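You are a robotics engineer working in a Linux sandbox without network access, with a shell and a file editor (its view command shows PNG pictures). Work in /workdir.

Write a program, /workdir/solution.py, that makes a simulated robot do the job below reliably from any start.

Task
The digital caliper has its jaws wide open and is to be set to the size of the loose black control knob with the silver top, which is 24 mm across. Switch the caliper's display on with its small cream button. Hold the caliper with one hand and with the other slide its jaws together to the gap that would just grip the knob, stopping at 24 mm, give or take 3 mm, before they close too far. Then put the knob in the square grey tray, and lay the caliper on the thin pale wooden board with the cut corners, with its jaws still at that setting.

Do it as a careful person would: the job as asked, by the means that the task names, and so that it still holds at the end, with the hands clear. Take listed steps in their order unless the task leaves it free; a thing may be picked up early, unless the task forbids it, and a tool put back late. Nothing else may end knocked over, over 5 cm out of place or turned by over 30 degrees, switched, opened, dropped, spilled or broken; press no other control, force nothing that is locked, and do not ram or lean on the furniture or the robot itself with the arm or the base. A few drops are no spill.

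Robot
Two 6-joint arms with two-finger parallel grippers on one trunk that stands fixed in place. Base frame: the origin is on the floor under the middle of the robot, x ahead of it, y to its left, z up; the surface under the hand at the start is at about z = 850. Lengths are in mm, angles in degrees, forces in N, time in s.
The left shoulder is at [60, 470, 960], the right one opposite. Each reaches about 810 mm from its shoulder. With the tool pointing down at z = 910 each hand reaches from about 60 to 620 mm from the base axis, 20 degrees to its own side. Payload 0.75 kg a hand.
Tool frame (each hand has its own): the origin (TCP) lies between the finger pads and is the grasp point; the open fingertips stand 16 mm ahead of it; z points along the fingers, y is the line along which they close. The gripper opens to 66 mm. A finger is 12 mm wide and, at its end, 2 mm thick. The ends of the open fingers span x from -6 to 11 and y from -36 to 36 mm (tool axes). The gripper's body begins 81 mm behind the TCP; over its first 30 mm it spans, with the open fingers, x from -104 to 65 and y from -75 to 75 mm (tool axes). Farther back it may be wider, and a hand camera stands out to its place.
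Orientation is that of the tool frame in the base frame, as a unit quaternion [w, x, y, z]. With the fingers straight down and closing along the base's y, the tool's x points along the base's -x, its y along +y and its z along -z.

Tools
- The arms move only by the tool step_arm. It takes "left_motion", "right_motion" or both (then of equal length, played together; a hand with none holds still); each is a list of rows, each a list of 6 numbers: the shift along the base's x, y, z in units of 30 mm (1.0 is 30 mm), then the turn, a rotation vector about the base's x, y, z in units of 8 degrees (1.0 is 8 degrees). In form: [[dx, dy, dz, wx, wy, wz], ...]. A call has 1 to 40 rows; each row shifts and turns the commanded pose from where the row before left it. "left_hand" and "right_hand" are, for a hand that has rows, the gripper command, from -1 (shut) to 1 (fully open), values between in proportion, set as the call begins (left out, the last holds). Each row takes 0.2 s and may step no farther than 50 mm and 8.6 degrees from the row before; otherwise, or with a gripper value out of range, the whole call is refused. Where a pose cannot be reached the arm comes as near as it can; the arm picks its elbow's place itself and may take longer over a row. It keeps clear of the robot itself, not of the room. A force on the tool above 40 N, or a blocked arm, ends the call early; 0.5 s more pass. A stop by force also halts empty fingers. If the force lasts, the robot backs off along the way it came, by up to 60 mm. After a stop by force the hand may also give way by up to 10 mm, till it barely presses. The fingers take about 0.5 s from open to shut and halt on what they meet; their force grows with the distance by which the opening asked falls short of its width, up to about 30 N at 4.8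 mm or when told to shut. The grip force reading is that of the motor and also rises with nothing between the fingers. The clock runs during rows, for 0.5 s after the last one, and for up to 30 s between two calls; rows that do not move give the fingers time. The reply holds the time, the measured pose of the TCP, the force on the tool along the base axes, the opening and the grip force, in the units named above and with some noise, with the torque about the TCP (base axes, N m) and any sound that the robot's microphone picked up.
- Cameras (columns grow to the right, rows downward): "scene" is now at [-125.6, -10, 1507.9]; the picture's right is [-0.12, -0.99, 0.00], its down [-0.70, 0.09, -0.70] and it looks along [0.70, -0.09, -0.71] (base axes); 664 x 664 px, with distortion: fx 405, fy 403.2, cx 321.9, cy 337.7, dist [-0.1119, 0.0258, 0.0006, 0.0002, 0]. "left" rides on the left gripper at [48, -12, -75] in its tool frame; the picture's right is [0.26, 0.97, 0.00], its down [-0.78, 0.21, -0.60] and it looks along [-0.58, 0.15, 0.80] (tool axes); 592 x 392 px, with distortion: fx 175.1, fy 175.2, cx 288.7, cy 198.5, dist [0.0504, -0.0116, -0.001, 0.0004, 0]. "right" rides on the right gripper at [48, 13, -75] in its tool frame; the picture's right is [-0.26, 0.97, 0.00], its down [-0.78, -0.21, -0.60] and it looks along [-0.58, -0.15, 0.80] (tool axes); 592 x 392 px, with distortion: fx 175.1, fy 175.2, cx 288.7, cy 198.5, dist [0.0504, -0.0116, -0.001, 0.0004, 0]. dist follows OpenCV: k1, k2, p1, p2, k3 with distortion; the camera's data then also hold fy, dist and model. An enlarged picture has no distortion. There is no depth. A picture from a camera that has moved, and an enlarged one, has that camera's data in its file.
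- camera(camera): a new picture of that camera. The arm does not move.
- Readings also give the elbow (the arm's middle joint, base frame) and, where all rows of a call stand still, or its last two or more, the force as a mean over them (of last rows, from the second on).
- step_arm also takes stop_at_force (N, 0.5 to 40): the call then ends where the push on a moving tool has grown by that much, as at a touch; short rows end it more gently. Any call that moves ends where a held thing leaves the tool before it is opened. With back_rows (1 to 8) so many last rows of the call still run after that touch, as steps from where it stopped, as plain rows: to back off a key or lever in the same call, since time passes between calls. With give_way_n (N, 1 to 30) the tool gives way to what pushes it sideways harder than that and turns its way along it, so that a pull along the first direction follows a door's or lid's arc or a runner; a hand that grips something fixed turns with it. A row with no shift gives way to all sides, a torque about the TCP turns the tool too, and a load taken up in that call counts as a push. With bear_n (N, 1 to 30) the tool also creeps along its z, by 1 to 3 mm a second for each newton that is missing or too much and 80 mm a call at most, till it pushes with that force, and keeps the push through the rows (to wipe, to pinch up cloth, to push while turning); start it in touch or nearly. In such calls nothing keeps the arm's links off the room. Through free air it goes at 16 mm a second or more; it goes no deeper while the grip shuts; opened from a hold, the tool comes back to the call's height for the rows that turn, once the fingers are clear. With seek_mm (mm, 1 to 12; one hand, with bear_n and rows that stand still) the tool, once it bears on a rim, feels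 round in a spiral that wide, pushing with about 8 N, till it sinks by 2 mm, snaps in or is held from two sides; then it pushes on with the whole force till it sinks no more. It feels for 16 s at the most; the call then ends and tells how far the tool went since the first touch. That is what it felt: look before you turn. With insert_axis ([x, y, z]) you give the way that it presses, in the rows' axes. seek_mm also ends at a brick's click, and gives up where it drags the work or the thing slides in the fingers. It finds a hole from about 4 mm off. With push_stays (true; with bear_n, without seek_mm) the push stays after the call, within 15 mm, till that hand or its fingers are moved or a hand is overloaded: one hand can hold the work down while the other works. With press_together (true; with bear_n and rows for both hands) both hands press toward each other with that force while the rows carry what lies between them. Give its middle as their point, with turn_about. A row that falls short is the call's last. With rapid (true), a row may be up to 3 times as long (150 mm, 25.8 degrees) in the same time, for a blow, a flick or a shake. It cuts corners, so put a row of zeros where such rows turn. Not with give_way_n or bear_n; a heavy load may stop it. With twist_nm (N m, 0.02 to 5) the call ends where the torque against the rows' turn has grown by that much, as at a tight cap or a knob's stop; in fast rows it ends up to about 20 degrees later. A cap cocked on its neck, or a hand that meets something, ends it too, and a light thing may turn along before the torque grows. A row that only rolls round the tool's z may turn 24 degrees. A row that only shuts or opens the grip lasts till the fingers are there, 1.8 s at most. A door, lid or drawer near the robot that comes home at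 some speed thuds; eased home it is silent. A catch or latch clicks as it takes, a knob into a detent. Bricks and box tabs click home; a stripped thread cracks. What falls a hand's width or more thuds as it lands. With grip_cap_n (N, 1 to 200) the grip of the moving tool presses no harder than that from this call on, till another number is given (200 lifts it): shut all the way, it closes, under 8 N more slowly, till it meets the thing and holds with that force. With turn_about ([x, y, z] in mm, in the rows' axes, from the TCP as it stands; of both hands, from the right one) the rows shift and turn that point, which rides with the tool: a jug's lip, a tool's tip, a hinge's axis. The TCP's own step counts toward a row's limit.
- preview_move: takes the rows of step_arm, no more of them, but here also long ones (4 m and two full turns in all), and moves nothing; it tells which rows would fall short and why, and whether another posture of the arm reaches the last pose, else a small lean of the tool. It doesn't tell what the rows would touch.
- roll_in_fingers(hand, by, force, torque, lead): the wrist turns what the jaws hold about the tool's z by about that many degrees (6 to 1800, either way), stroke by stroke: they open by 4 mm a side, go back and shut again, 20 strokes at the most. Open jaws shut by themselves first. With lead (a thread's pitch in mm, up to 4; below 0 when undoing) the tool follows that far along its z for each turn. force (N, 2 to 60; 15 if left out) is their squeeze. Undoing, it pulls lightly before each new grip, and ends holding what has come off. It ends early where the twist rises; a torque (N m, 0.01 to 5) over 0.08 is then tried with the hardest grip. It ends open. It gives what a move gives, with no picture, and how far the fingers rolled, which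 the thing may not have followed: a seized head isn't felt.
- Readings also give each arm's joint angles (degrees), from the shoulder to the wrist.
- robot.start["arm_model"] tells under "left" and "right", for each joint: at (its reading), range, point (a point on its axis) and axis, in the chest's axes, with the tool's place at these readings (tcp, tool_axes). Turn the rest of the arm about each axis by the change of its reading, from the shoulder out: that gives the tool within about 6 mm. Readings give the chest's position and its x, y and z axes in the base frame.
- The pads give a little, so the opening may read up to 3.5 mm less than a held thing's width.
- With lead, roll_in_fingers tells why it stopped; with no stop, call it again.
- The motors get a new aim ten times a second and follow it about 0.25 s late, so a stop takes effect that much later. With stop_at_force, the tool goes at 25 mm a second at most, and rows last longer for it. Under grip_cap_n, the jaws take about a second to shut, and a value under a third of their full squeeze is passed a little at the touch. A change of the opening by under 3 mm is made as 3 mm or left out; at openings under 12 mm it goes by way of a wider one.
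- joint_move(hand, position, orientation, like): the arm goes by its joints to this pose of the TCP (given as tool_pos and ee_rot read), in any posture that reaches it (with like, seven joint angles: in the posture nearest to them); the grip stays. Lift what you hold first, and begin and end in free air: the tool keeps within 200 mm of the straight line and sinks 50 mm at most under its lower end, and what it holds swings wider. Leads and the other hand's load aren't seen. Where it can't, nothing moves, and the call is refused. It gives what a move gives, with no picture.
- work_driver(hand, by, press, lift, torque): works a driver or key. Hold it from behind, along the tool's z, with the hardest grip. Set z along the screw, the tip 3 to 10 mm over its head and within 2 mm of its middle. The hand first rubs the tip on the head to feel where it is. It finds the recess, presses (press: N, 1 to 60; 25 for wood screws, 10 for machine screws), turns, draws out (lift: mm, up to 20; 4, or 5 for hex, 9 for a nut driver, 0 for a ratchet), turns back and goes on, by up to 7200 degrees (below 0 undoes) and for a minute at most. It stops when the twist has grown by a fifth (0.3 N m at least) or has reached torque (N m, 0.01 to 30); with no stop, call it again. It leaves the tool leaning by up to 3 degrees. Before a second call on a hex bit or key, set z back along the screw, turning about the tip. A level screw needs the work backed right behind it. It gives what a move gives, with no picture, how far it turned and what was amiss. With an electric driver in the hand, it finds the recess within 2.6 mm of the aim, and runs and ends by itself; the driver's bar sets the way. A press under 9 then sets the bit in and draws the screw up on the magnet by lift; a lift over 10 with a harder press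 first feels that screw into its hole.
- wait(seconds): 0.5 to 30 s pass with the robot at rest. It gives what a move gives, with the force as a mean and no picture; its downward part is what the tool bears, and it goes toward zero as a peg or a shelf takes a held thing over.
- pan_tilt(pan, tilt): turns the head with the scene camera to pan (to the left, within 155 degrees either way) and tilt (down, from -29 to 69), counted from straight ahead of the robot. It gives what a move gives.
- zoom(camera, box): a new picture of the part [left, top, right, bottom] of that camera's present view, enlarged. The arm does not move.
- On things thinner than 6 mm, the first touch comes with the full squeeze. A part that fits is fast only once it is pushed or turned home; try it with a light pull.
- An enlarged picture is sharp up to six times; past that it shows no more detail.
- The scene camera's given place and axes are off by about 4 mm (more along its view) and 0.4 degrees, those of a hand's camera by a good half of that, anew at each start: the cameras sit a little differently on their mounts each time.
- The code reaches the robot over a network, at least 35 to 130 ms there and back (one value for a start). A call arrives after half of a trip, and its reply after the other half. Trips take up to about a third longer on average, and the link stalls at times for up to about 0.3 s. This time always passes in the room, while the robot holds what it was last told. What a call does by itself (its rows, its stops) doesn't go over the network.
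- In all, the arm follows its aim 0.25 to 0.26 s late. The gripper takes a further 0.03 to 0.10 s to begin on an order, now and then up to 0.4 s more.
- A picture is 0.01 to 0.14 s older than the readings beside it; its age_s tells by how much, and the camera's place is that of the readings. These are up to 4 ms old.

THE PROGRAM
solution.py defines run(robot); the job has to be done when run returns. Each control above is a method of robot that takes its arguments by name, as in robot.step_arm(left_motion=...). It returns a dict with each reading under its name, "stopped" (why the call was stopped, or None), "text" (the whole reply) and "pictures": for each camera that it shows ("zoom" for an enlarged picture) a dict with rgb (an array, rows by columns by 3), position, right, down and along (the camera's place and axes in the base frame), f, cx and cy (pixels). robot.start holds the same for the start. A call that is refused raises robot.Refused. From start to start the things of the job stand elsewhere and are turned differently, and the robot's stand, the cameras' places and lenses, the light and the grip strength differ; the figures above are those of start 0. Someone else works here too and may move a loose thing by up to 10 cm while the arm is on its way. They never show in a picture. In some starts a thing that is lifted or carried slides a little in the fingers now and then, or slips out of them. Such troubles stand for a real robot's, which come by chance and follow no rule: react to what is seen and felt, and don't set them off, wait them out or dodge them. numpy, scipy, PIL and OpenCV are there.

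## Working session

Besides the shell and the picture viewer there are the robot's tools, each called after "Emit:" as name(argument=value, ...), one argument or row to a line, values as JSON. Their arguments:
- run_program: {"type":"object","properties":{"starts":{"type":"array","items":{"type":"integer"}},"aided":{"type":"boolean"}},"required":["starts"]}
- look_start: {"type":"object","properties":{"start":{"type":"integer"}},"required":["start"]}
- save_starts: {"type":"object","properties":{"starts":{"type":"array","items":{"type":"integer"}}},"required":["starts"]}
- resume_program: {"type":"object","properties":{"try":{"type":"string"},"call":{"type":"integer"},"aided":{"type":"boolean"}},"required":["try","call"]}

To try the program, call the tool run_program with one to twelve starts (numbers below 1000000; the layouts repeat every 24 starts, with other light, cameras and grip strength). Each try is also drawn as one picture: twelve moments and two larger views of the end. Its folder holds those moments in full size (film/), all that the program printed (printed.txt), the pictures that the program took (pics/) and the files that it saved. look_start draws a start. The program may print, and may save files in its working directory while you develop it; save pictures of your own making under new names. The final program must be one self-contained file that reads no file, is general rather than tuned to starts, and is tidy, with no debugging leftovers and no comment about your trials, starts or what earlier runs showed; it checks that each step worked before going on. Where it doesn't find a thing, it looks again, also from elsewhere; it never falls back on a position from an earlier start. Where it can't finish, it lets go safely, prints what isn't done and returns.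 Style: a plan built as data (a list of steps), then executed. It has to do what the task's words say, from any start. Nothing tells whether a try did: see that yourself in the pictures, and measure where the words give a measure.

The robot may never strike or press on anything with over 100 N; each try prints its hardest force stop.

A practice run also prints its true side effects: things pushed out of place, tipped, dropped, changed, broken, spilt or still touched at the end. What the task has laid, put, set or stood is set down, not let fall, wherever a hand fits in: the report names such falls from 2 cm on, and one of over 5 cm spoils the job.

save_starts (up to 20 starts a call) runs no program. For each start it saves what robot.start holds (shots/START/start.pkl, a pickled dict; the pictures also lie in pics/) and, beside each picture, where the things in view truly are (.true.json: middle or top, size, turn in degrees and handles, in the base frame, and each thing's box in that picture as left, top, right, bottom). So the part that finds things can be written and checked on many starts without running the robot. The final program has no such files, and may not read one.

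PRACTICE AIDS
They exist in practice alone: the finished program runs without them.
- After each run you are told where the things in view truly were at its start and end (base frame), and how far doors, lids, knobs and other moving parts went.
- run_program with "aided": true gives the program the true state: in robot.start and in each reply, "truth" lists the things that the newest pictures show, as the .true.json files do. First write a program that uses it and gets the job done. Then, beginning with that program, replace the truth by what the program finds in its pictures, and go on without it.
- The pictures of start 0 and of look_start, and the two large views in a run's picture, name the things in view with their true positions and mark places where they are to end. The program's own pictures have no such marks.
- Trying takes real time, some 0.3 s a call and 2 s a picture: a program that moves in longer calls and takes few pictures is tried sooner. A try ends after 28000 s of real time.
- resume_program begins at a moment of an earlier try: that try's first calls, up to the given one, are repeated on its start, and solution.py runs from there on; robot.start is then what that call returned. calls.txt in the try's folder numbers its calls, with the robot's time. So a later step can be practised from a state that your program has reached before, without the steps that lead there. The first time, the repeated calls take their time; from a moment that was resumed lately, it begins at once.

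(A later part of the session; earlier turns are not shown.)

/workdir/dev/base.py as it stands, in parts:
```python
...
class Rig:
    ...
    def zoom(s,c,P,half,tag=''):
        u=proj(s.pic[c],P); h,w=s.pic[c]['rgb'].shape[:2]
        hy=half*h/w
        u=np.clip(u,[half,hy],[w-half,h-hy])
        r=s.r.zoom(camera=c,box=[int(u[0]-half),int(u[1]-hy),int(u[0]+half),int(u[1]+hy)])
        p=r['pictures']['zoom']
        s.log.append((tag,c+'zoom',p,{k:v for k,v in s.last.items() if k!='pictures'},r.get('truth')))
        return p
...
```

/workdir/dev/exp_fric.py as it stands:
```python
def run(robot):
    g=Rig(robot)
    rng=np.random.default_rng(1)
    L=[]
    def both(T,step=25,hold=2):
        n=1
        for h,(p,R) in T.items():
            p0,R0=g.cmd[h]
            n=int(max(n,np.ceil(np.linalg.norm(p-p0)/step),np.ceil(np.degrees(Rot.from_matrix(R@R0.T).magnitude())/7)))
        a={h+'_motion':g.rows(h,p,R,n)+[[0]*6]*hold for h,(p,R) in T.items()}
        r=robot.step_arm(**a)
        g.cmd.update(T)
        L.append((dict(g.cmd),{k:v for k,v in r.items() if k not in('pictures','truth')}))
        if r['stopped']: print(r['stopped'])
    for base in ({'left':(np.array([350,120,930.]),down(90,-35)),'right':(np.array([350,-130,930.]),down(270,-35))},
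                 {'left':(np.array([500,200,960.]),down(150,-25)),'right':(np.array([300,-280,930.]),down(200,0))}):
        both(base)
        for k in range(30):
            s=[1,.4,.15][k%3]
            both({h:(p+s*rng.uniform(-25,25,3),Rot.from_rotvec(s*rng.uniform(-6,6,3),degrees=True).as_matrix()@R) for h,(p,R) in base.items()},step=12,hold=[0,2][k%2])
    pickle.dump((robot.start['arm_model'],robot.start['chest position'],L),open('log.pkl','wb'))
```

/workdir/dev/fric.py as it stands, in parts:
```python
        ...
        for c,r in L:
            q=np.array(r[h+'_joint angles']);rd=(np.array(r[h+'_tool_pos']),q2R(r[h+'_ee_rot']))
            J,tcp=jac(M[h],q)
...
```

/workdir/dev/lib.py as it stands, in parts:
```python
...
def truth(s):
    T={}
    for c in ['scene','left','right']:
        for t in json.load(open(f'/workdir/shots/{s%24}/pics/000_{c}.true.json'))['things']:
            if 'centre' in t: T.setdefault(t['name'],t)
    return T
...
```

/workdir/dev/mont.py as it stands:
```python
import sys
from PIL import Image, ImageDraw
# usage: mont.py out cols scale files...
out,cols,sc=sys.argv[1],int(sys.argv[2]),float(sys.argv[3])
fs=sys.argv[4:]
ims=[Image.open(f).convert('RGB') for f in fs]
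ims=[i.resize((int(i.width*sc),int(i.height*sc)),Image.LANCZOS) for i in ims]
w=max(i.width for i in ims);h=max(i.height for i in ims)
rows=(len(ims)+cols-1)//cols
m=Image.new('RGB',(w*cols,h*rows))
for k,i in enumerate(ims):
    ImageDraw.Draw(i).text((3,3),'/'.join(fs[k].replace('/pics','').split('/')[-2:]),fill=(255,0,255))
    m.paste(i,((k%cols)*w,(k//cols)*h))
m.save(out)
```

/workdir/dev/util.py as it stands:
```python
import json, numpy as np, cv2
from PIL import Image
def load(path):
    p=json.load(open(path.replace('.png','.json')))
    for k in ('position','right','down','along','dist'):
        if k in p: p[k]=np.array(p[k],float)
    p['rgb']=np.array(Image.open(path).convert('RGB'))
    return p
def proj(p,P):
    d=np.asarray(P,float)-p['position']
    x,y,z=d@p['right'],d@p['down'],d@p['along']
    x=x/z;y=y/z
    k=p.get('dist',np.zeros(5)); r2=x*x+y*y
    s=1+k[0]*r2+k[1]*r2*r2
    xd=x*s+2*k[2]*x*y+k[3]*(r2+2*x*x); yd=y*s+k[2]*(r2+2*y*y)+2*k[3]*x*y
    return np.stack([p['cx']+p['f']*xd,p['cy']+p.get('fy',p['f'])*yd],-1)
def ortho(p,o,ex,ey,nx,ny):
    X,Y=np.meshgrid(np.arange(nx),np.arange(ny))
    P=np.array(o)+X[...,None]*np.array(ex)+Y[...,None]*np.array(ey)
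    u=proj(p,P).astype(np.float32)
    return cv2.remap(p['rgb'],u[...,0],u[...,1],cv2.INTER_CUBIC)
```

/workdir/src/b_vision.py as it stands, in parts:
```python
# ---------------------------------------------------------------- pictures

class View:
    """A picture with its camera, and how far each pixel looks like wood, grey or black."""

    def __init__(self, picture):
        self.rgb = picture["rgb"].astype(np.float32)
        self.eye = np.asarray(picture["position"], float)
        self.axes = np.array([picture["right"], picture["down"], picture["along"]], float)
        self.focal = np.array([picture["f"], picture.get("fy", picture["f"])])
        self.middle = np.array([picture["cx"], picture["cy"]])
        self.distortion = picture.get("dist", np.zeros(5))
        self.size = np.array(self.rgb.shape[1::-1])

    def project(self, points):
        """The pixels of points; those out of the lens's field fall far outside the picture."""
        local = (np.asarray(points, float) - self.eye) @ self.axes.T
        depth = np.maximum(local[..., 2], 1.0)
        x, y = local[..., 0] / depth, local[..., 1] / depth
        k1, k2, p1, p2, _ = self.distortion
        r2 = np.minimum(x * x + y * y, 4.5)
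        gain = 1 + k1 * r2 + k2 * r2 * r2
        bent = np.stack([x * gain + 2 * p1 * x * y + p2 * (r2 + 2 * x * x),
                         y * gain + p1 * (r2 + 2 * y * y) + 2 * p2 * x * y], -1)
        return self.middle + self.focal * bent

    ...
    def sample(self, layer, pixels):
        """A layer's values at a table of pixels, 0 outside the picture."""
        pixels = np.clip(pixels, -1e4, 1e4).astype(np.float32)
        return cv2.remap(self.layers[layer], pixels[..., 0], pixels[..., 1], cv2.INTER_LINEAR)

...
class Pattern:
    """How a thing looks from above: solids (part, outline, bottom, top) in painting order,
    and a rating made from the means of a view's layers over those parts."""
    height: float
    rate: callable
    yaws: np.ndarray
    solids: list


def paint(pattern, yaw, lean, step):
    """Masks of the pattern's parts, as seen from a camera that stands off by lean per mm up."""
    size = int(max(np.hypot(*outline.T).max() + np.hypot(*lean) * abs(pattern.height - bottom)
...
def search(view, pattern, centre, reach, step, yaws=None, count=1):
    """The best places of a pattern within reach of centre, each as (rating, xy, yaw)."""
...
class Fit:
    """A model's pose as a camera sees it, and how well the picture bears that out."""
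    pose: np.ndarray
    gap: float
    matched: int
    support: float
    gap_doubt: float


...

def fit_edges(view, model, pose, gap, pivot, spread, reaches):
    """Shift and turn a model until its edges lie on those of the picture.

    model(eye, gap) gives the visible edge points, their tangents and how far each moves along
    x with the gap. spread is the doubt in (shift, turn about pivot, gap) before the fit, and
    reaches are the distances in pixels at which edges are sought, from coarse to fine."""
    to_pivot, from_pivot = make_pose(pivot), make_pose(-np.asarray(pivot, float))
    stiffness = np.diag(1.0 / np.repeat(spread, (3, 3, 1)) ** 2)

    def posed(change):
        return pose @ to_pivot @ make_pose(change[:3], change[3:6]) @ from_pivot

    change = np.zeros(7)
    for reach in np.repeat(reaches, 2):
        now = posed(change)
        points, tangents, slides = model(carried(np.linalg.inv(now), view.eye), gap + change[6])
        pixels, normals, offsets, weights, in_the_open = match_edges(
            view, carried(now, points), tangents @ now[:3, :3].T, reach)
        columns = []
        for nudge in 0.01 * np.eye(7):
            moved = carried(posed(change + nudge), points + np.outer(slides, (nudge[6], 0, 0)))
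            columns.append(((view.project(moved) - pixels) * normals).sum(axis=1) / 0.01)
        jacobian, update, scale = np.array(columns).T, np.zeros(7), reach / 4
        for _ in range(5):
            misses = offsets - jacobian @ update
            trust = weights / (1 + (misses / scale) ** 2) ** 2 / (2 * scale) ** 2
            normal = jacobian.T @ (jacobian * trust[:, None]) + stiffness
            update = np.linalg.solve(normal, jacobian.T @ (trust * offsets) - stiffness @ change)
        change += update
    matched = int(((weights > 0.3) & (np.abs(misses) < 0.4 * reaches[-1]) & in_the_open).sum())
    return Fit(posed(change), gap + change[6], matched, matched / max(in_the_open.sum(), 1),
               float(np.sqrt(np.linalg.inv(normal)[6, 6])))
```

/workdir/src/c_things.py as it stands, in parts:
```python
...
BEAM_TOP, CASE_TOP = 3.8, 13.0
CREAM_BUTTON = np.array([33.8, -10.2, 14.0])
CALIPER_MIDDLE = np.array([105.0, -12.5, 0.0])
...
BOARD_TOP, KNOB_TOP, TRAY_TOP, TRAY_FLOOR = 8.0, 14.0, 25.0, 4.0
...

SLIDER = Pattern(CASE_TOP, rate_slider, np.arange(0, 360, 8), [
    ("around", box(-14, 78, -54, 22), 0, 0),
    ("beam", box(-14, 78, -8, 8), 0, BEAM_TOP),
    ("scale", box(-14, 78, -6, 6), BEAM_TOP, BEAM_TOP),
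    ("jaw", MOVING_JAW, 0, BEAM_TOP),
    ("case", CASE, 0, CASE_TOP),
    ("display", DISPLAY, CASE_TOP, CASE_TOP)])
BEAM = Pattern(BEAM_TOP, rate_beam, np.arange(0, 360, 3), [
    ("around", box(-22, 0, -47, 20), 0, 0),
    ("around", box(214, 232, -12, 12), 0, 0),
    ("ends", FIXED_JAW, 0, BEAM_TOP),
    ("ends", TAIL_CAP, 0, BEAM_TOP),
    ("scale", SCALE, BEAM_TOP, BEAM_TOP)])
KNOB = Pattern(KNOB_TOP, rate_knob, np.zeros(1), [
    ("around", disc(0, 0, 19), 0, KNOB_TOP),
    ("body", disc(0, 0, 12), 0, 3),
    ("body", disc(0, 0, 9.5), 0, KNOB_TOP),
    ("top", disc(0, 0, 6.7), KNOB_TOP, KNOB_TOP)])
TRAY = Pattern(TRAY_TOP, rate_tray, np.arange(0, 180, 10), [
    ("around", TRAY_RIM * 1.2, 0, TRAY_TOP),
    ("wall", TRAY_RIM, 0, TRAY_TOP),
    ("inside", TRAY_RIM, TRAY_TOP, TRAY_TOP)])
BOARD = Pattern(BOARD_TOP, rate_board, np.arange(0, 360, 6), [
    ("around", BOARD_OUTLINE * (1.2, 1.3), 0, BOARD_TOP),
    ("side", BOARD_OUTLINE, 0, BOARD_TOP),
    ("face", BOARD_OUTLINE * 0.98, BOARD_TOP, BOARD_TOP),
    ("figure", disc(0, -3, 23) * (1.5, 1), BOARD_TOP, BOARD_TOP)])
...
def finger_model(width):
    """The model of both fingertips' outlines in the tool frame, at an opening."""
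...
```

View /workdir/pics/m.png

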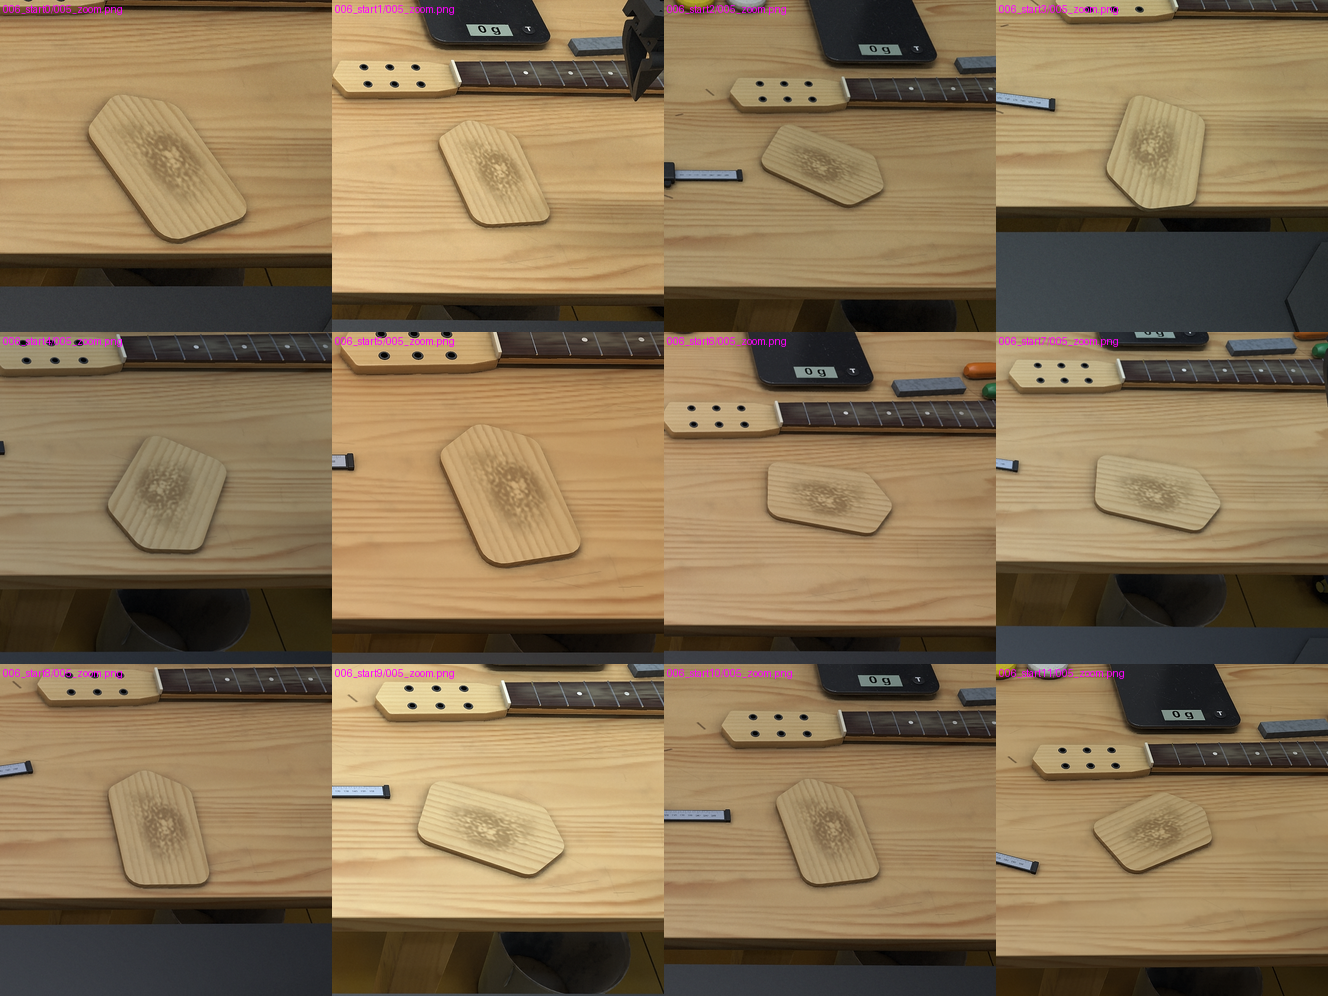

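```bash
cd /workdir; python3 --version; python3 -c "import cv2,scipy,numpy;print(cv2.__version__,scipy.__version__,numpy.__version__)"
cat > src/a_geometry.py <<'EOF'
"""Switch a digital caliper on, set it to the size of a knob, and put both away.

The head camera finds the things on the bench. Each hand then fits a model of the thing to
its own camera's picture, which tells where its fingertips truly are, and closes in on that.
Lengths are in mm and angles in degrees; a pose is a 4 x 4 matrix in the base frame.
"""
from dataclasses import dataclass, replace
from functools import cache, cached_property
from itertools import pairwise, product
from typing import Callable

import cv2
import numpy as np
from scipy.spatial.transform import Rotation

BENCH_Z = 850.0
TARGET_GAP = 24.0


class Retry(Exception):
    """A step did not come off and is to be begun again."""


# ---------------------------------------------------------------- geometry

def make_pose(position=(0, 0, 0), turn=(0, 0, 0)):
    """The pose at a position, turned by a rotation vector."""
    pose = np.eye(4)
    pose[:3, :3] = cv2.Rodrigues(np.radians(np.asarray(turn, float)))[0]
    pose[:3, 3] = position
    return pose


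def flat_pose(xy, yaw, height=0.0):
    """The pose of a thing that lies level at a height over the bench."""
    return make_pose((xy[0], xy[1], BENCH_Z + height), (0, 0, yaw))


def raised(pose, height):
    return make_pose((0, 0, height)) @ pose


def carried(pose, points):
    """Points of a frame, in the frame that its pose is given in."""
    return np.asarray(points, float) @ pose[:3, :3].T + pose[:3, 3]


def twist(start, goal):
    """The shift and the rotation vector that take one pose to another."""
    turn = Rotation.from_matrix(goal[:3, :3] @ start[:3, :3].T).as_rotvec(degrees=True)
    return np.r_[goal[:3, 3] - start[:3, 3], turn]


def distance(pose, other):
    return float(np.linalg.norm(pose[:3, 3] - other[:3, 3]))


def bearing(vector):
    return float(np.degrees(np.arctan2(vector[1], vector[0])))


def yaw_of(pose):
    return bearing(pose[:2, 0])


def wrapped(angle):
    return (angle + 180.0) % 360.0 - 180.0


def ramp(value, low, high):
    return np.clip((value - low) / (high - low), 0.0, 1.0)


def box(x0, x1, y0, y1):
    return np.array([(x0, y0), (x1, y0), (x1, y1), (x0, y1)], float)


def disc(x, y, radius, corners=16):
    angles = np.arange(corners) * 2 * np.pi / corners
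    return np.c_[x + radius * np.cos(angles), y + radius * np.sin(angles)]


def at_height(outline, height):
    return np.c_[outline, np.full(len(outline), height)]


def depth_inside(outline, pose, point):
    """How far a point lies within the outline of a thing at a pose; below 0 if outside."""
    x, y, _ = carried(np.linalg.inv(pose), point)
    return cv2.pointPolygonTest(np.float32(outline), (x, y), True)


EOF
cat > src/d_arms.py <<'EOF'

# ---------------------------------------------------------------- arms and hands

JOINTS = [0, 1, 3, 4, 5, 6]
JOINT_PLAY = np.array([0.15, 1.0, 0.4, 0.25, 0.35, 0.25])  # the lead that overcomes friction
ROW_UNITS = np.repeat((30.0, 8.0), 3)
STILL_ROW = [0.0] * 6
FULL_OPENING = 66.0
FINGER_PAD = np.array([3.8, 0.0, 10.0])
FINGER_EDGE = np.array([8.7, 0.0, 16.0])


def hand_pose(xy, height, heading, lean, aligned=FINGER_PAD):
    """A hand that points down, with its camera toward heading and leaning that way. The tool
    point aligned stands over xy, and the lowest edge of the fingertips is at height."""
    pose = (make_pose(turn=(0, 0, heading)) @ make_pose(turn=(180, 0, 0))
            @ make_pose(turn=(0, -lean, 0)))
    pose[:3, 3] = np.r_[xy - carried(pose, aligned)[:2], height - carried(pose, FINGER_EDGE)[2]]
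    return pose


class Arm:
    """The kinematics of one arm."""

    def __init__(self, model, chest):
        self.points = np.array(model["point"])[JOINTS] + chest
        self.axes = np.array(model["axis"])[JOINTS]
        self.first_angles = np.array(model["at"])[JOINTS]
        self.shoulder = self.points[1]
        self.tool = make_pose(np.add(model["tcp"], chest),
                              Rotation.from_matrix(np.transpose(model["tool_axes"]))
                              .as_rotvec(degrees=True))
        self.low, self.high = np.array(model["range"])[JOINTS].T
        self.low[[2, 4]] = 15, 5  # neither the elbow nor the wrist may come straight

    def forward(self, angles):
        """The tool's pose, and its twist for one degree of each joint."""
        pose, points, axes = np.eye(4), [], []
        for point, axis, turn in zip(self.points, self.axes, angles - self.first_angles):
            points.append(carried(pose, point))
            axes.append(pose[:3, :3] @ axis)
            pose = pose @ make_pose(point, axis * turn) @ make_pose(-point)
        pose = pose @ self.tool
        return pose, np.c_[np.radians(np.cross(axes, pose[:3, 3] - points)), axes].T

    def inverse(self, pose, angles):
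        """The joint angles for a pose, sought from nearby ones; None if there are none."""
        for _ in range(12):
            reached, jacobian = self.forward(angles)
            change = np.linalg.lstsq(jacobian, twist(reached, pose), rcond=None)[0]
            angles = angles + np.clip(change, -20, 20)
            if np.abs(change).max() < 0.2:
                return angles
        return None

    def glide(self, start, goal, step):
        """Poses along a straight line. They turn the way round that the wrist can roll."""
        toward = [bearing(self.shoulder - pose[:3, 3]) for pose in (start, goal)]
        swing = (wrapped(yaw_of(goal) - toward[1]) - wrapped(yaw_of(start) - toward[0])
                 + wrapped(toward[1] - toward[0]))
        tilt = twist(start, make_pose(turn=(0, 0, -swing)) @ goal)[3:]
        count = int(max(distance(start, goal), 3.5 * np.hypot(swing, np.linalg.norm(tilt))) / step)
        poses = []
        for share in np.linspace(0, 1, count + 2)[1:]:
            pose = make_pose(turn=(0, 0, share * swing)) @ make_pose(turn=share * tilt) @ start
            pose[:3, 3] = (1 - share) * start[:3, 3] + share * goal[:3, 3]
            poses.append(pose)
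        return poses

    def route(self, angles, stops, step, margin=0.0):
        """Joint angles along straight lines through stops; None if they near their limits."""
        route = [angles]
        for start, goal in pairwise([self.forward(angles)[0], *stops]):
            for pose in self.glide(start, goal, step):
                angles = self.inverse(pose, angles)
                if angles is None or min(*(angles - self.low), *(self.high - angles)) < margin:
                    return None
                route.append(angles)
        return np.array(route)


class Hand:
    """One arm with its gripper and camera. The joints are soft and have friction, so each is
    aimed ahead of its goal by its play and by a bias that is learnt from the readings."""

    def __init__(self, robot, readings, side):
        self.robot, self.readings, self.side = robot, readings, side
        self.arm = Arm(readings["arm_model"][side], readings["chest position"])
        self.rest = hand_pose((300, 0.94 * self.arm.shoulder[1]), BENCH_Z + 195, 180, 0)
        self.aim = self.pose
        self.bias = np.zeros(6)
        self.camera_shift = np.zeros(3)

    def reading(self, name):
        return self.readings[f"{self.side}_{name}"]

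    @property
    def pose(self):
        turn = Rotation.from_quat(np.roll(self.reading("ee_rot"), -1))
        return make_pose(self.reading("tool_pos"), turn.as_rotvec(degrees=True))

    @property
    def angles(self):
        angles = np.array(self.reading("joint angles"))[JOINTS]
        exact = self.arm.inverse(self.pose, angles)
        return angles if exact is None else exact

    def can_reach(self, *stops):
        return self.arm.route(self.angles, stops, step=80, margin=15) is not None

    def send(self, rows, **options):
        arguments = {f"{self.side}_motion": rows, **options}
        self.readings.update(self.robot.step_arm(**arguments))
        if self.readings["stopped"]:
            self.aim, self.bias = self.pose, np.zeros(6)
            raise Retry(self.readings["stopped"])

    def follow(self, aims):
        rows = []
        for start, goal in pairwise([self.aim, *aims]):
            row = twist(start, goal) / ROW_UNITS
            parts = int(max(np.linalg.norm(row[:3]) / 1.5, np.linalg.norm(row[3:]))) + 1
            rows += [(row / parts).tolist()] * parts
        for first in range(0, len(rows), 38):
            self.send(rows[first:first + 38] + [STILL_ROW] * 2)
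        self.aim = aims[-1]

    def move(self, *stops, step=22.0):
        """Go along straight lines through stops, by step in each row."""
        start = self.pose
        route = self.arm.route(self.angles, stops, step)
        if route is None:
            raise Retry(f"the {self.side} hand cannot get there")
        ways = np.sign(np.diff(route, axis=0)) * (np.ptp(route, axis=0) > 0.08)
        aimed = np.vstack([route[0] + JOINT_PLAY * ways[0], route[1:] + JOINT_PLAY * ways])
        aimed += self.bias
        self.follow([self.arm.forward(angles)[0] for angles in aimed])
        if distance(self.pose, stops[-1]) > 30:
            self.aim, self.bias = self.pose, np.zeros(6)
            raise Retry(f"the {self.side} hand fell short")
        angles = self.angles
        lead = aimed[-1] - angles
        last_line = twist([start, *stops][-2], self.pose)
        went = np.linalg.solve(self.arm.forward(angles)[1], last_line)
        self.bias = np.where(np.abs(went) > 0.2, lead - JOINT_PLAY * np.sign(went),
                             np.clip(self.bias, lead - JOINT_PLAY, lead + JOINT_PLAY))

    def settle(self, goal, tolerance=1.5):
        """Go to a nearby pose and correct what is missed."""
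        for _ in range(4):
            self.move(goal, step=8)
            if distance(self.pose, goal) < tolerance:
                return

    def feel_down(self, depth, push):
        """Go on with a descent, by depth at most, until the tool bears on something."""
        start, free_force = self.pose, self.reading("force")[2]
        for lowered in np.arange(2.0, depth + 6, 2.0):
            self.follow([raised(self.aim, -2)])
            lag = lowered + self.pose[2, 3] - start[2, 3]
            if lag > 1 and self.reading("force")[2] - free_force > push or lag > push:
                return
        raise Retry(f"the {self.side} hand felt nothing under it")

    def open_to(self, width):
        self.send([STILL_ROW], **{f"{self.side}_hand": 2 * width / FULL_OPENING - 1})

    def holds(self, width):
        return -5 < self.reading("width") - width < 5

    def grip(self, width):
        self.open_to(0)
        if not self.holds(width):
            raise Retry(f"the {self.side} hand missed its grip")

    def look(self):
        """A picture, with the camera's place set right by where it shows the fingers."""
        view = View(self.robot.camera(camera=self.side)["pictures"][self.side], self.side)
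        pose, width = self.pose, self.reading("width")
        if width > FULL_OPENING - 3:
            fingers = fit_edges(view, finger_model(width), pose, 0, FINGER_EDGE,
                                (3, 0.1, 0.01), (14, 10, 6, 4, 2))
            if fingers.matched >= 30:
                self.camera_shift = carried(np.linalg.inv(fingers.pose), pose[:3, 3])
        view.shift = pose[:3, :3] @ self.camera_shift
        return view

EOF
python3 - <<'EOF'
import re
s=open('/workdir/src/b_vision.py').read()
s=s.replace('''    def __init__(self, picture):
        self.rgb = picture["rgb"].astype(np.float32)
        self.eye = np.asarray(picture["position"], float)
''','''    def __init__(self, picture, camera, shift=(0, 0, 0)):
        self.camera, self.shift = camera, shift
        self.rgb = picture["rgb"].astype(np.float32)
        self.position = np.asarray(picture["position"], float)
''')
s=s.replace('''    def project(self, points):''','''    @property
    def eye(self):
        return self.position + self.shift

    def enlarged(self, robot, point, radius):
        """A new picture of the part of this view that lies within radius of a point."""
        half = self.focal[0] * radius / np.linalg.norm(point - self.eye)
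        half = np.minimum(max(half, self.size[0] / 12) * self.size / self.size[0], self.size / 2)
        middle = np.clip(self.project(point), half, self.size - half)
        box_ = [int(edge) for edge in (*(middle - half), *(middle + half))]
        return View(robot.zoom(camera=self.camera, box=box_)["pictures"]["zoom"],
                    self.camera, self.shift)

    def project(self, points):''')
s=s.replace("callable","Callable")
open('/workdir/src/b_vision.py','w').write(s)
EOF
cat runs/006_start0/pics/004_zoom.json; echo; cat runs/006_start0/pics/003_scene.json; python3 dev/mont.py pics/m.png 4 0.5 runs/006_start{0,1,6,7}/pics/004_*.png  runs/006_start{0,1,6,7}/pics/006_*.png
```

```text
Python 3.13.15
4.12.0 1.16.1 2.3.5
{"position": [-127.4, -0.1, 1504.0], "right": [-0.0012, -1.0, 0.0], "down": [-0.7426, 0.0009, -0.6697], "along": [0.6697, -0.0008, -0.7426], "f": 1552.5, "cx": 288.2, "cy": 169.5, "age_s": 0.04}
{"position": [-127.4, -0.1, 1504.0], "right": [-0.0012, -1.0, 0.0], "down": [-0.7426, 0.0009, -0.6697], "along": [0.6697, -0.0008, -0.7426], "f": 405.0, "cx": 321.9, "cy": 337.7, "fy": 403.2, "dist": [-0.1119, 0.0258, 0.0006, 0.0002, 0], "model": "radial", "age_s": 0.04}Traceback (most recent call last):
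  File "/workdir/dev/mont.py", line 6, in <module>
    ims=[Image.open(f).convert('RGB') for f in fs]
         ~~~~~~~~~~^^^
    fp = builtins.open(filename, "rb")
FileNotFoundError: [Errno 2] No such file or directory: 'runs/006_start1/pics/006_*.png'
```

View /workdir/pics/m.png

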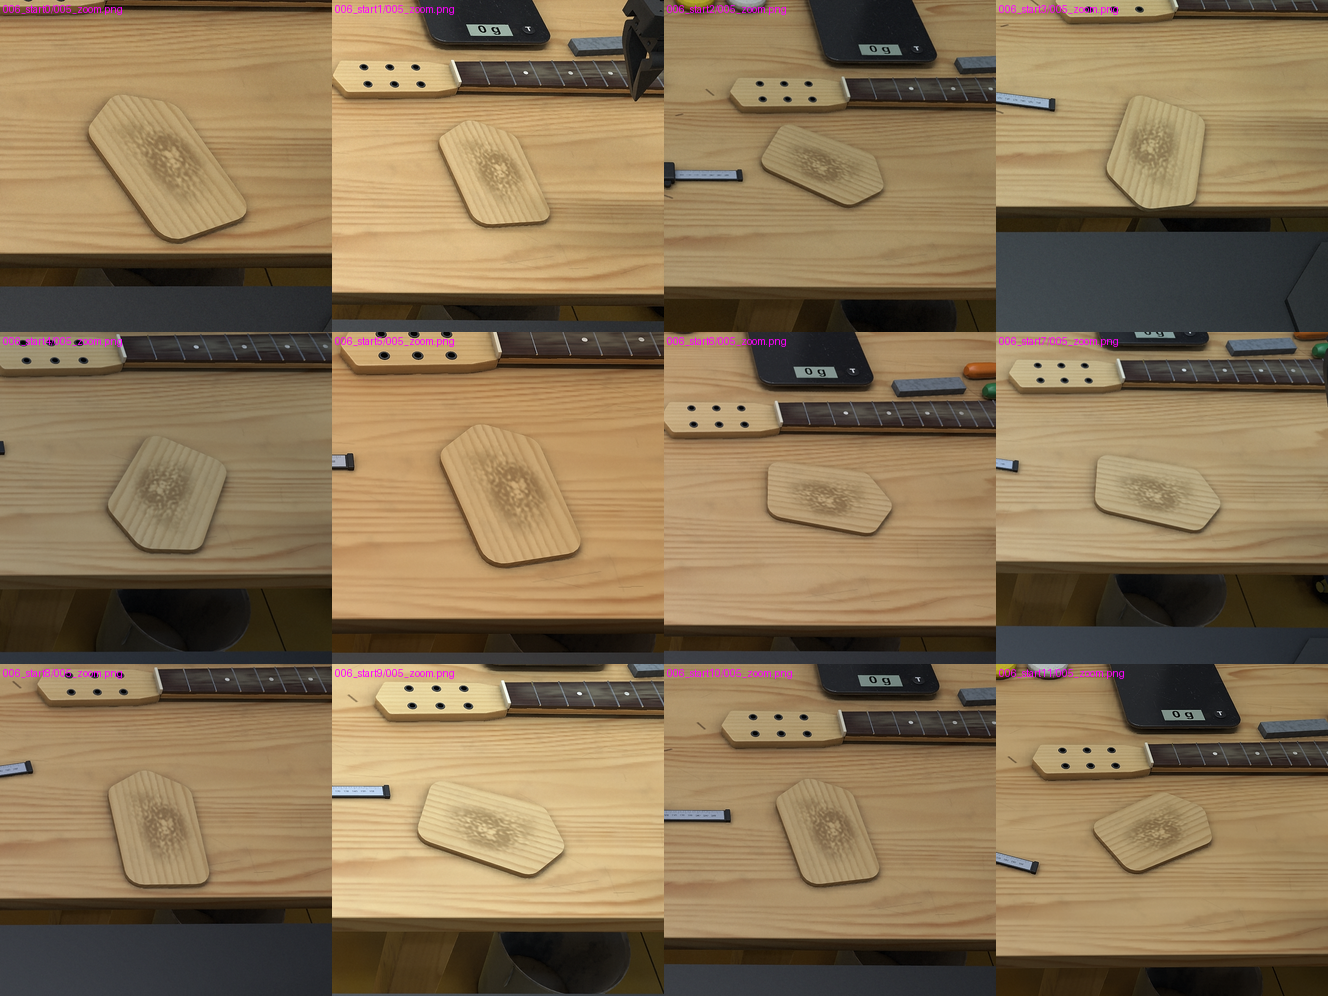

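```bash
cd /workdir; python3 - <<'EOF'
s=open('/workdir/src/b_vision.py').read()
s=s.replace('''    and a rating made from the means of a view's layers over those parts."""
    height: float
    rate: Callable
    yaws: np.ndarray
    solids: list
''','''    and a rating made from the means of a view's layers over those parts."""
    name: str
    height: float
    grain: float
    rate: Callable
    enough: float
    yaws: np.ndarray
    solids: list
''')
s=s.replace('''    gap: float
    matched: int
    support: float
    gap_doubt: float
''','''    gap: float = 0.0
    matched: int = 0
    support: float = 0.0

    def place(self, grip):
        """The pose of a hand whose grip is given in the frame of the part that slides."""
        return self.pose @ make_pose((self.gap, 0, 0)) @ grip
''')
s=s.replace('''def fit_edges(view, model, pose, gap, pivot, spread, reaches):
    """Shift and turn a model until its edges lie on those of the picture.
''','''def fit_edges(view, model, guess, pivot, spread, reaches):
    """Shift and turn a model from a guess until its edges lie on those of the picture.
''')
s=s.replace("return pose @ to_pivot","return guess.pose @ to_pivot")
s=s.replace("""        points, tangents, slides = model(carried(np.linalg.inv(now), view.eye), gap + change[6])
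""","""        eye = carried(np.linalg.inv(now), view.eye)
        points, tangents, slides = model(eye, guess.gap + change[6])
""")
s=s.replace('''    return Fit(posed(change), gap + change[6], matched, matched / max(in_the_open.sum(), 1),
               float(np.sqrt(np.linalg.inv(normal)[6, 6])))
''','''    return Fit(posed(change), guess.gap + change[6], matched, matched / max(in_the_open.sum(), 1))
''')
open('/workdir/src/b_vision.py','w').write(s)
s=open('/workdir/src/c_things.py').read()
s=s.replace("Pattern(CASE_TOP, rate_slider,",'Pattern("caliper", CASE_TOP, 2.5, rate_slider, 0.25,')
s=s.replace("Pattern(BEAM_TOP, rate_beam,",'Pattern("caliper\'s beam", BEAM_TOP, 1.5, rate_beam, 0.25,')
s=s.replace("Pattern(KNOB_TOP, rate_knob,",'Pattern("knob", KNOB_TOP, 1.5, rate_knob, 0.35,')
s=s.replace("Pattern(TRAY_TOP, rate_tray,",'Pattern("tray", TRAY_TOP, 4.0, rate_tray, 0.65,')
s=s.replace("Pattern(BOARD_TOP, rate_board,",'Pattern("board", BOARD_TOP, 3.0, rate_board, 0.25,')
open('/workdir/src/c_things.py','w').write(s)
s=open('/workdir/src/d_arms.py').read()
s=s.replace("finger_model(width), pose, 0, FINGER_EDGE,","finger_model(width), Fit(pose), FINGER_EDGE,")
open('/workdir/src/d_arms.py','w').write(s)
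EOF
cat > dev/t_scene.py <<'EOF'
exec(open('dev/lib.py').read())
ims=[]
for s in range(12):
    T=truth(s); c=T['digital caliper']
    v=View(load(f'runs/006_start{s}/pics/004_zoom.png'),'scene')
    t0=time.time()
    r,xy,yaw=search(v,SLIDER,np.array(T['caliper slider']['centre'][:2])+(7,-9),50,1.5)[0]
    t1=time.time()
    u=flat_pose(xy,yaw)[:2,0]
    r2,o,yaw2=search(v,BEAM,xy-60*u,70,1.5,yaws=yaw+np.arange(-7,8,1.5))[0]
    t2=time.time()
    P=flat_pose(o,yaw2);gap=(xy-o)@P[:2,0]
    f=fit_edges(v,caliper_model,Fit(P,gap),(100,0,5),(4,2,3),(8,5,3,2))
    t3=time.time()
    print(s,round(r,2),round(r2,2),'gap',round(gap,1),round(f.gap,2),f.matched,round(f.support,2),'err',(carried(P,CALIPER_MIDDLE)-c['centre']).round(1),(carried(f.pose,CALIPER_MIDDLE)-c['centre']).round(1),'yaw',round(yaw2-c['yaw_deg'] if 'yaw_deg' in c else 0,1),twist(P,f.pose)[3:].round(1),np.round([t1-t0,t2-t1,t3-t2],2))
print(c)
EOF
python3 dev/t_scene.py
```

```text
0 0.54 0.53 gap 70.5 70.09 307 0.94 err [ 3.5 -0.4 -3. ] [ 4.8 -0.8 -4.3] yaw 0 [0.1 0.9 0.5] [1.03 0.51 0.02]
1 0.6 0.52 gap 70.4 70.08 310 0.95 err [-4.2  1.4 -3. ] [-2.7  2.  -5.2] yaw 0 [0.3 1.2 0.6] [0.99 0.55 0.01]
2 0.6 0.53 gap 70.5 69.57 274 0.84 err [ 3.5  1.1 -3. ] [ 4.6  0.3 -5. ] yaw 0 [0.2 0.5 0.4] [1.03 0.5  0.02]
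3 0.53 0.53 gap 70.3 70.12 302 0.92 err [12.7 -2.1 -3. ] [ 9.7 -1.9 -0.4] yaw 0 [0.1 0.3 0.9] [1.   0.65 0.02]
4 0.63 0.54 gap 70.5 70.18 295 0.9 err [-1.  -3.4 -3. ] [-1.7 -3.2 -2.1] yaw 0 [-0.4  0.9  0.5] [1.   0.57 0.01]
5 0.61 0.51 gap 70.5 70.82 285 0.87 err [ 7.  -6.4 -3. ] [ 5.5 -6.2 -1. ] yaw 0 [-0.4  0.1  0.4] [1.01 0.59 0.01]
6 0.59 0.52 gap 72.0 70.65 287 0.9 err [-1.4  0.9 -3. ] [-2.8  0.3  1.4] yaw 0 [ 0.1 -0.3  0.5] [0.97 0.48 0.01]
7 0.55 0.54 gap 71.4 70.99 283 0.87 err [ 9.6 -0.2 -3. ] [ 8.8  0.5 -2.8] yaw 0 [ 0.2 -0.  -0.1] [0.99 0.5  0.01]
8 0.66 0.52 gap 72.3 70.79 289 0.88 err [ 2.9  8.1 -3. ] [ 1.9  7.8 -1.7] yaw 0 [-0.1  0.2 -0.4] [0.99 0.55 0.01]
9 0.55 0.54 gap 70.5 70.19 299 0.91 err [ 3.5  5.6 -3. ] [-0.2  5.3  1.8] yaw 0 [0.2 0.8 0.5] [1.   0.53 0.01]
10 0.56 0.52 gap 70.5 71.06 294 0.9 err [ 2.5  5.6 -3. ] [ 1.6  5.9 -1.2] yaw 0 [-0.   0.   0.2] [0.99 0.52 0.02]
11 0.55 0.56 gap 70.8 69.95 303 0.93 err [ 0.8  0.5 -3. ] [-0.3  1.  -2. ] yaw 0 [ 0.5  0.6 -0.1] [1.02 0.57 0.02]
{'name': 'digital caliper', 'centre': [396.0, -11.0, 853.0], 'size': [231.0, 69.0, 6.0], 'yaw': -109.0, 'tilt': 0, 'foot_top_z': [850.0, 856.0], 'box': [250, 334, 339, 354]}
```

```bash
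cd /workdir; cat > src/e_survey.py <<'EOF'

# ---------------------------------------------------------------- finding the things

SEARCH_WINDOWS = [np.array((430.0, y)) for y in (-330, -30, 270)]
SEARCH_REACH = (270, 150)


class Survey:
    """Where the things lie while both hands stand back; each is sought when first asked for."""

    def __init__(self, robot, hands):
        self.robot, self.hands = robot, hands
        self.overview = View(robot.camera(camera="scene")["pictures"]["scene"], "scene")

    def find_in(self, view, pattern):
        """An enlarged view of a pattern and its pose, or None if this view doesn't show it."""
        places = [place for centre in SEARCH_WINDOWS for place in
                  search(view, pattern, centre, SEARCH_REACH, pattern.grain, count=2)]
        for _, xy, _ in sorted(places, key=lambda place: -place[0])[:4]:
            close = view.enlarged(self.robot, np.r_[xy, BENCH_Z], 190)
            rating, xy, yaw = search(close, pattern, xy, 25, 0.6 * pattern.grain)[0]
            if rating > pattern.enough:
                return close, flat_pose(xy, yaw)
        return None

    def find(self, pattern):
        """Seek a pattern with the head's camera, and failing that with each hand's."""
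        found = self.find_in(self.overview, pattern)
        for hand in self.hands:
            if found is None:
                hand.move(hand.lookout)
                found = self.find_in(hand.look(), pattern)
                hand.move(hand.rest)
        if found is None:
            raise Retry(f"the {pattern.name} is nowhere to be seen")
        return found

    @cached_property
    def caliper_sighting(self):
        view, slider = self.find(SLIDER)
        _, xy, yaw = search(view, BEAM, carried(slider, (-60, 0, 0))[:2], 80, BEAM.grain,
                            yaws=yaw_of(slider) + np.arange(-7, 8, 1.5))[0]
        pose = flat_pose(xy, yaw)
        guess = Fit(pose, carried(np.linalg.inv(pose), slider[:3, 3])[0])
        fit = fit_edges(view, caliper_model, guess, CALIPER_MIDDLE, (4, 2, 3), (8, 5, 3, 2))
        if fit.support < 0.5:
            raise Retry("the caliper's outline is unclear")
        return view, fit

    @property
    def caliper(self):
        fit = self.caliper_sighting[1]
        return replace(fit, pose=levelled(fit.pose, fit.pose[2, 3] - BENCH_Z))

    @cached_property
    def display_is_on(self):
        view, fit = self.caliper_sighting
        return shows_digits(view, fit)

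    @cached_property
    def tray(self):
        return self.find(TRAY)[1]

    @cached_property
    def knob(self):
        return self.find(KNOB)[1]

    @cached_property
    def board(self):
        return self.find(BOARD)[1]

EOF
cat >> src/c_things.py <<'EOF'

def shows_digits(view, caliper):
    """Whether the caliper's display has dark figures on it."""
    x, y = np.meshgrid(np.arange(10, 42, 0.5), np.arange(-4, 6.1, 0.5))
    points = np.dstack([x + caliper.gap, y, np.full_like(x, CASE_TOP)])
    light = view.sample("light", view.project(carried(caliper.pose, points)))
    return np.percentile(light, 10) < 0.75 * np.percentile(light, 90)

EOF
python3 - <<'EOF'
s=open('/workdir/src/a_geometry.py').read()
s=s.replace('''def wrapped(''','''def levelled(pose, height=0.0):
    return flat_pose(pose[:2, 3], yaw_of(pose), height)


def wrapped(''')
open('/workdir/src/a_geometry.py','w').write(s)
s=open('/workdir/src/d_arms.py').read()
s=s.replace('''        self.aim = self.pose
        self.bias = np.zeros(6)
        self.camera''','''        self.lookout = hand_pose((400, 0.3 * self.arm.shoulder[1]), BENCH_Z + 170, 180, -10)
        self.aim = self.pose
        self.bias = np.zeros(6)
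        self.camera''')
s=s.replace('''    def feel_down(self, depth, push):
        """Go on with a descent, by depth at most, until the tool bears on something."""
        start, free_force = self.pose, self.reading("force")[2]
        for lowered in np.arange(2.0, depth + 6, 2.0):
''','''    def touch_down(self, goal, push, doubt):
        """Come down to a pose whose height is in doubt, until the tool bears on something."""
        self.move(raised(goal, doubt), step=5)
        start, free_force = self.pose, self.reading("force")[2]
        for lowered in np.arange(2.0, 2 * doubt + push + 8, 2.0):
''')
open('/workdir/src/d_arms.py','w').write(s)
EOF
cat > src/f_steps.py <<'EOF'

# ---------------------------------------------------------------- the steps

HIGH, HOVER, NEAR = 90.0, 45.0, 16.0
CARRY_HEIGHT = 38.0
SLIDER_WIDTH, BEAM_WIDTH, KNOB_WIDTH = 27.0, 15.0, 20.5


def sight(view, model, guess, pivot, doubt, gap_doubt=0.5):
    """The best fit of a model in a hand's picture, within doubt of a guess."""
    shifts = np.arange(-(doubt // 7), doubt // 7 + 1) * 7
    fits = [fit_edges(view, model, replace(guess, pose=make_pose((x, y, 0)) @ guess.pose), pivot,
                      (6, 3, gap_doubt), (10, 7, 5, 3, 2)) for x, y in product(shifts, shifts)]
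    best = max(fits, key=lambda fit: fit.matched)
    if best.support < 0.45 or best.matched < 25:
        raise Retry("the hand doesn't see the thing where it was")
    return best


def close_in(hand, model, thing, grip, opening):
    """Bring a hand to just over its grip on a thing. Gives the thing as that hand sees it."""
    pivot = grip[:3, 3] + (thing.gap, 0, 0)
    hand.move(raised(thing.place(grip), HIGH), raised(thing.place(grip), HOVER))
    thing = sight(hand.look(), model, thing, pivot, doubt=14)
    hand.open_to(opening)
    for _ in range(3):
        hand.settle(raised(thing.place(grip), NEAR))
        thing = sight(hand.look(), model, thing, pivot, doubt=7)
        if distance(hand.pose, raised(thing.place(grip), NEAR)) < 4:
            return thing
    raise Retry(f"the {hand.side} hand doesn't come to rest over its grip")


def can_take(hand, pose, *further):
    return hand.can_reach(raised(pose, HIGH), pose, *further)


def toward_shoulder(hand, pose):
    """The heading, in a thing's frame, at which a hand's camera faces its own shoulder."""
    return bearing(hand.arm.shoulder - pose[:3, 3]) - yaw_of(pose)


def let_go(hand, opening):
    hand.open_to(opening)
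    hand.move(raised(hand.pose, 30), step=8)


def switch_display_on(job):
    caliper = job.survey.caliper
    for lean, hand in product((8, 20, 30), job.hands_near(caliper.pose)):
        press = hand_pose(CREAM_BUTTON[:2], CREAM_BUTTON[2], toward_shoulder(hand, caliper.pose),
                          lean, aligned=(7.5, 0, 16))
        if can_take(hand, caliper.place(press)):
            break
    else:
        return lay_caliper_ready(job)
    caliper = close_in(hand, caliper_model, caliper, press, opening=0)
    hand.touch_down(caliper.place(press), push=6, doubt=4)
    hand.look()
    hand.move(raised(hand.pose, 30), step=8)
    hand.look()


def jaw_setting_grips(job, caliper):
    """Which hand can hold the tail and which can work the slider, with their grips."""
    hold = hand_pose((203 - caliper.gap, 0), 0, 0, 35)
    slide = hand_pose((34, 0), 3.5, 180, 35)
    for holder, mover in (job.hands, job.hands[::-1]):
        if (can_take(holder, caliper.place(hold)) and can_take(
                mover, caliper.place(slide), replace(caliper, gap=TARGET_GAP).place(slide))):
            return holder, hold, mover, slide
    return None


def set_jaws(job):
    grips = jaw_setting_grips(job, job.survey.caliper)
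    if grips is None:
        return lay_caliper_ready(job)
    holder, hold, mover, slide = grips
    caliper = close_in(holder, caliper_model, job.survey.caliper, hold, opening=40)
    holder.touch_down(caliper.place(hold), push=4, doubt=5)
    holder.grip(BEAM_WIDTH)
    holder.look()
    caliper = close_in(mover, caliper_model, job.survey.caliper, slide, opening=50)
    mover.settle(caliper.place(slide))
    mover.grip(SLIDER_WIDTH)
    mover.look()
    along = levelled(caliper.pose)[:3, 0]
    start, gap = mover.pose, caliper.gap
    for wanted in (45, 30, TARGET_GAP):
        mover.move(make_pose(along * (wanted - gap)) @ start, step=3)
        mover.look()
    holder.look()
    let_go(mover, 50)
    mover.look()
    mover.move(raised(mover.pose, 60), mover.rest)
    let_go(holder, 40)


def put_knob_in_tray(job):
    knob, tray = Fit(job.survey.knob), job.survey.tray
    for lean, hand, turn in product((20, 30), job.hands_near(tray), (0, 20, -20, 40, -40)):
        grip = hand_pose((0, 0), 4.5, toward_shoulder(hand, knob.pose) + turn, lean)
        goal = flat_pose(tray[:2, 3], toward_shoulder(hand, tray) + yaw_of(tray) - yaw_of(grip), TRAY_FLOOR)
        if can_take(hand, knob.place(grip), raised(goal @ grip, CARRY_HEIGHT), goal @ grip):
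            break
    knob = close_in(hand, knob_model, knob, grip, opening=42)
    hand.settle(knob.place(grip))
    hand.grip(KNOB_WIDTH)
    hand.look()
    put = goal @ np.linalg.inv(levelled(knob.pose)) @ hand.pose
    hand.move(raised(hand.pose, CARRY_HEIGHT), step=10)
    hand.move(raised(put, CARRY_HEIGHT - TRAY_FLOOR), step=12)
    hand.look()
    hand.touch_down(put, push=4, doubt=8)
    let_go(hand, 42)


def carry_caliper(job, goals):
    caliper = job.survey.caliper
    for goal, lean, hand, heading in product(goals, (20, 10, 30, 35), job.hands, (180, 0)):
        grip = hand_pose((37, 0), 3.0, heading, lean)
        pick, put = caliper.place(grip), replace(caliper, pose=goal).place(grip)
        if can_take(hand, pick, raised(pick, CARRY_HEIGHT), raised(put, CARRY_HEIGHT), put):
            break
    else:
        return False
    caliper = close_in(hand, caliper_model, caliper, grip, opening=50)
    hand.settle(caliper.place(grip))
    hand.grip(SLIDER_WIDTH)
    hand.look()
    put = goal @ np.linalg.inv(levelled(caliper.pose)) @ hand.pose
    hand.move(raised(hand.pose, CARRY_HEIGHT), step=10)
    hand.look()
    hand.move(raised(put, CARRY_HEIGHT - BOARD_TOP), step=12)
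    hand.look()
    hand.touch_down(put, push=4, doubt=8)
    hand.look()
    let_go(hand, 50)
    hand.look()
    return True


def lay_caliper_ready(job):
    carry_caliper(job, [flat_pose((340, 10), -90) @ make_pose(-CALIPER_MIDDLE)])


def lay_caliper_on_board(job):
    board = job.survey.board
    turns = sorted((0, 180), key=lambda t: abs(wrapped(yaw_of(board) + t - yaw_of(job.survey.caliper.pose))))
    carry_caliper(job, [board @ make_pose((0, 0, BOARD_TOP), (0, 0, t)) @ make_pose((-95, 8, 0)) for t in turns])


class Job:
    def __init__(self, robot):
        self.robot = robot
        readings = dict(robot.start)
        self.hands = [Hand(robot, readings, side) for side in ("left", "right")]
        self.survey = None

    def hands_near(self, pose):
        return sorted(self.hands, key=lambda hand: np.linalg.norm(hand.arm.shoulder - pose[:3, 3]))

    def stand_back(self):
        for hand in self.hands:
            if distance(hand.pose, hand.rest) > 40:
                hand.move(raised(hand.pose, max(BENCH_Z + 110 - hand.pose[2, 3], 0)), hand.rest, step=30)
            if hand.reading("width") < FULL_OPENING - 3:
                hand.open_to(FULL_OPENING)
        self.survey = Survey(self.robot, self.hands)


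def run(robot):
    job = Job(robot)
    robot.pan_tilt(pan=0, tilt=48)
    job.stand_back()
    for step in (switch_display_on, set_jaws, put_knob_in_tray, lay_caliper_on_board):
        for _ in range(3):
            print("STEP", step.__name__, job.survey.display_is_on, job.survey.caliper.gap)
            try:
                step(job)
                job.stand_back()
                break
            except Retry as trouble:
                print("RETRY", trouble)
                for hand in job.hands:
                    hand.open_to(50)
                job.stand_back()
    print("END", job.survey.display_is_on, job.survey.caliper.gap)
EOF
cat > dev/trace.py <<'EOF'

# ---- development tracing
import functools as _ft, pickle as _pk, time as _tm
_LOG=[]; _N=[0]
def _r(a,n=1): return np.round(np.asarray(a,float),n).tolist()
def _wrap(cls,name,after):
    f=getattr(cls,name) if not isinstance(cls,dict) else cls[name]
    @_ft.wraps(f)
    def g(*a,**k):
        try: out=f(*a,**k)
        except Retry as e:
            print('   !',name,e); raise
        after(out,*a,**k); return out
    if isinstance(cls,dict): cls[name]=g
    else: setattr(cls,name,g)
def _mv(out,h,*stops,**k):
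    t=twist(stops[-1],h.pose); print(f' [{_N[0]}] {h.side} move',_r(stops[-1][:3,3],0),'hd',round(yaw_of(stops[-1])),'err',_r(t[:3]),_r(t[3:]),'F',_r(h.reading('force'),0),'w',h.reading('width'))
_wrap(Hand,'move',_mv)
def _td(out,h,goal,**k):
    t=twist(goal,h.pose); print(f' [{_N[0]}] {h.side} touched err',_r(t[:3]),_r(t[3:]),'F',_r(h.reading('force'),0))
_wrap(Hand,'touch_down',_td)
_wrap(Hand,'open_to',lambda o,h,w: print(f' [{_N[0]}] {h.side} open_to',w,'->',h.reading('width'),h.reading('grasp_force')))
_wrap(Hand,'look',lambda o,h: (print(f' [{_N[0]}] {h.side} look shift',_r(h.camera_shift)),_LOG.append(('look',_N[0],h.side,h.pose,h.reading('width'),o.shift))))
def _si(fit,view,model,guess,pivot,*a,**k):
    print('    sight',model.__name__,'moved',_r(carried(fit.pose,pivot)-carried(guess.pose,pivot)),'tilt',_r(twist(levelled(fit.pose),fit.pose)[3:5]),'yaw',round(yaw_of(fit.pose),1),'z',round(carried(fit.pose,pivot*np.array([1,1,0]))[2]-BENCH_Z,1),'gap',round(fit.gap,1),fit.matched,round(fit.support,2))
    _LOG.append(('sight',_N[0],model.__name__,guess.pose,guess.gap,fit.pose,fit.gap,pivot))
_wrap(globals(),'sight',_si)
_wrap(Survey,'find',lambda o,s,p: print(f' [{_N[0]}] found',p.name,_r(o[1][:2,3]),round(yaw_of(o[1])),o[0].camera))
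class _Counted:
    def __init__(s,r): s._r=r
    def __getattr__(s,n):
        v=getattr(s._r,n)
        if n in('start','Refused'): return v
        def f(**k):
            _N[0]+=1
            out=v(**k)
            if out.get('stopped'): print('   stopped:',out['stopped'])
            return out
        return f
_run=run
def run(robot):
    t0=_tm.time()
    try: _run(_Counted(robot))
    finally:
        _pk.dump(_LOG,open('log.pkl','wb')); print('calls',_N[0],'real',round(_tm.time()-t0))
EOF
cat > dev/build.sh <<'EOF'
#!/bin/sh
cd /workdir; cat src/*.py $1 > solution.py; python3 -m py_compile solution.py; rm -rf __pycache__
EOF
chmod +x dev/build.sh; dev/build.sh dev/trace.py
```

```text
(no output)
```

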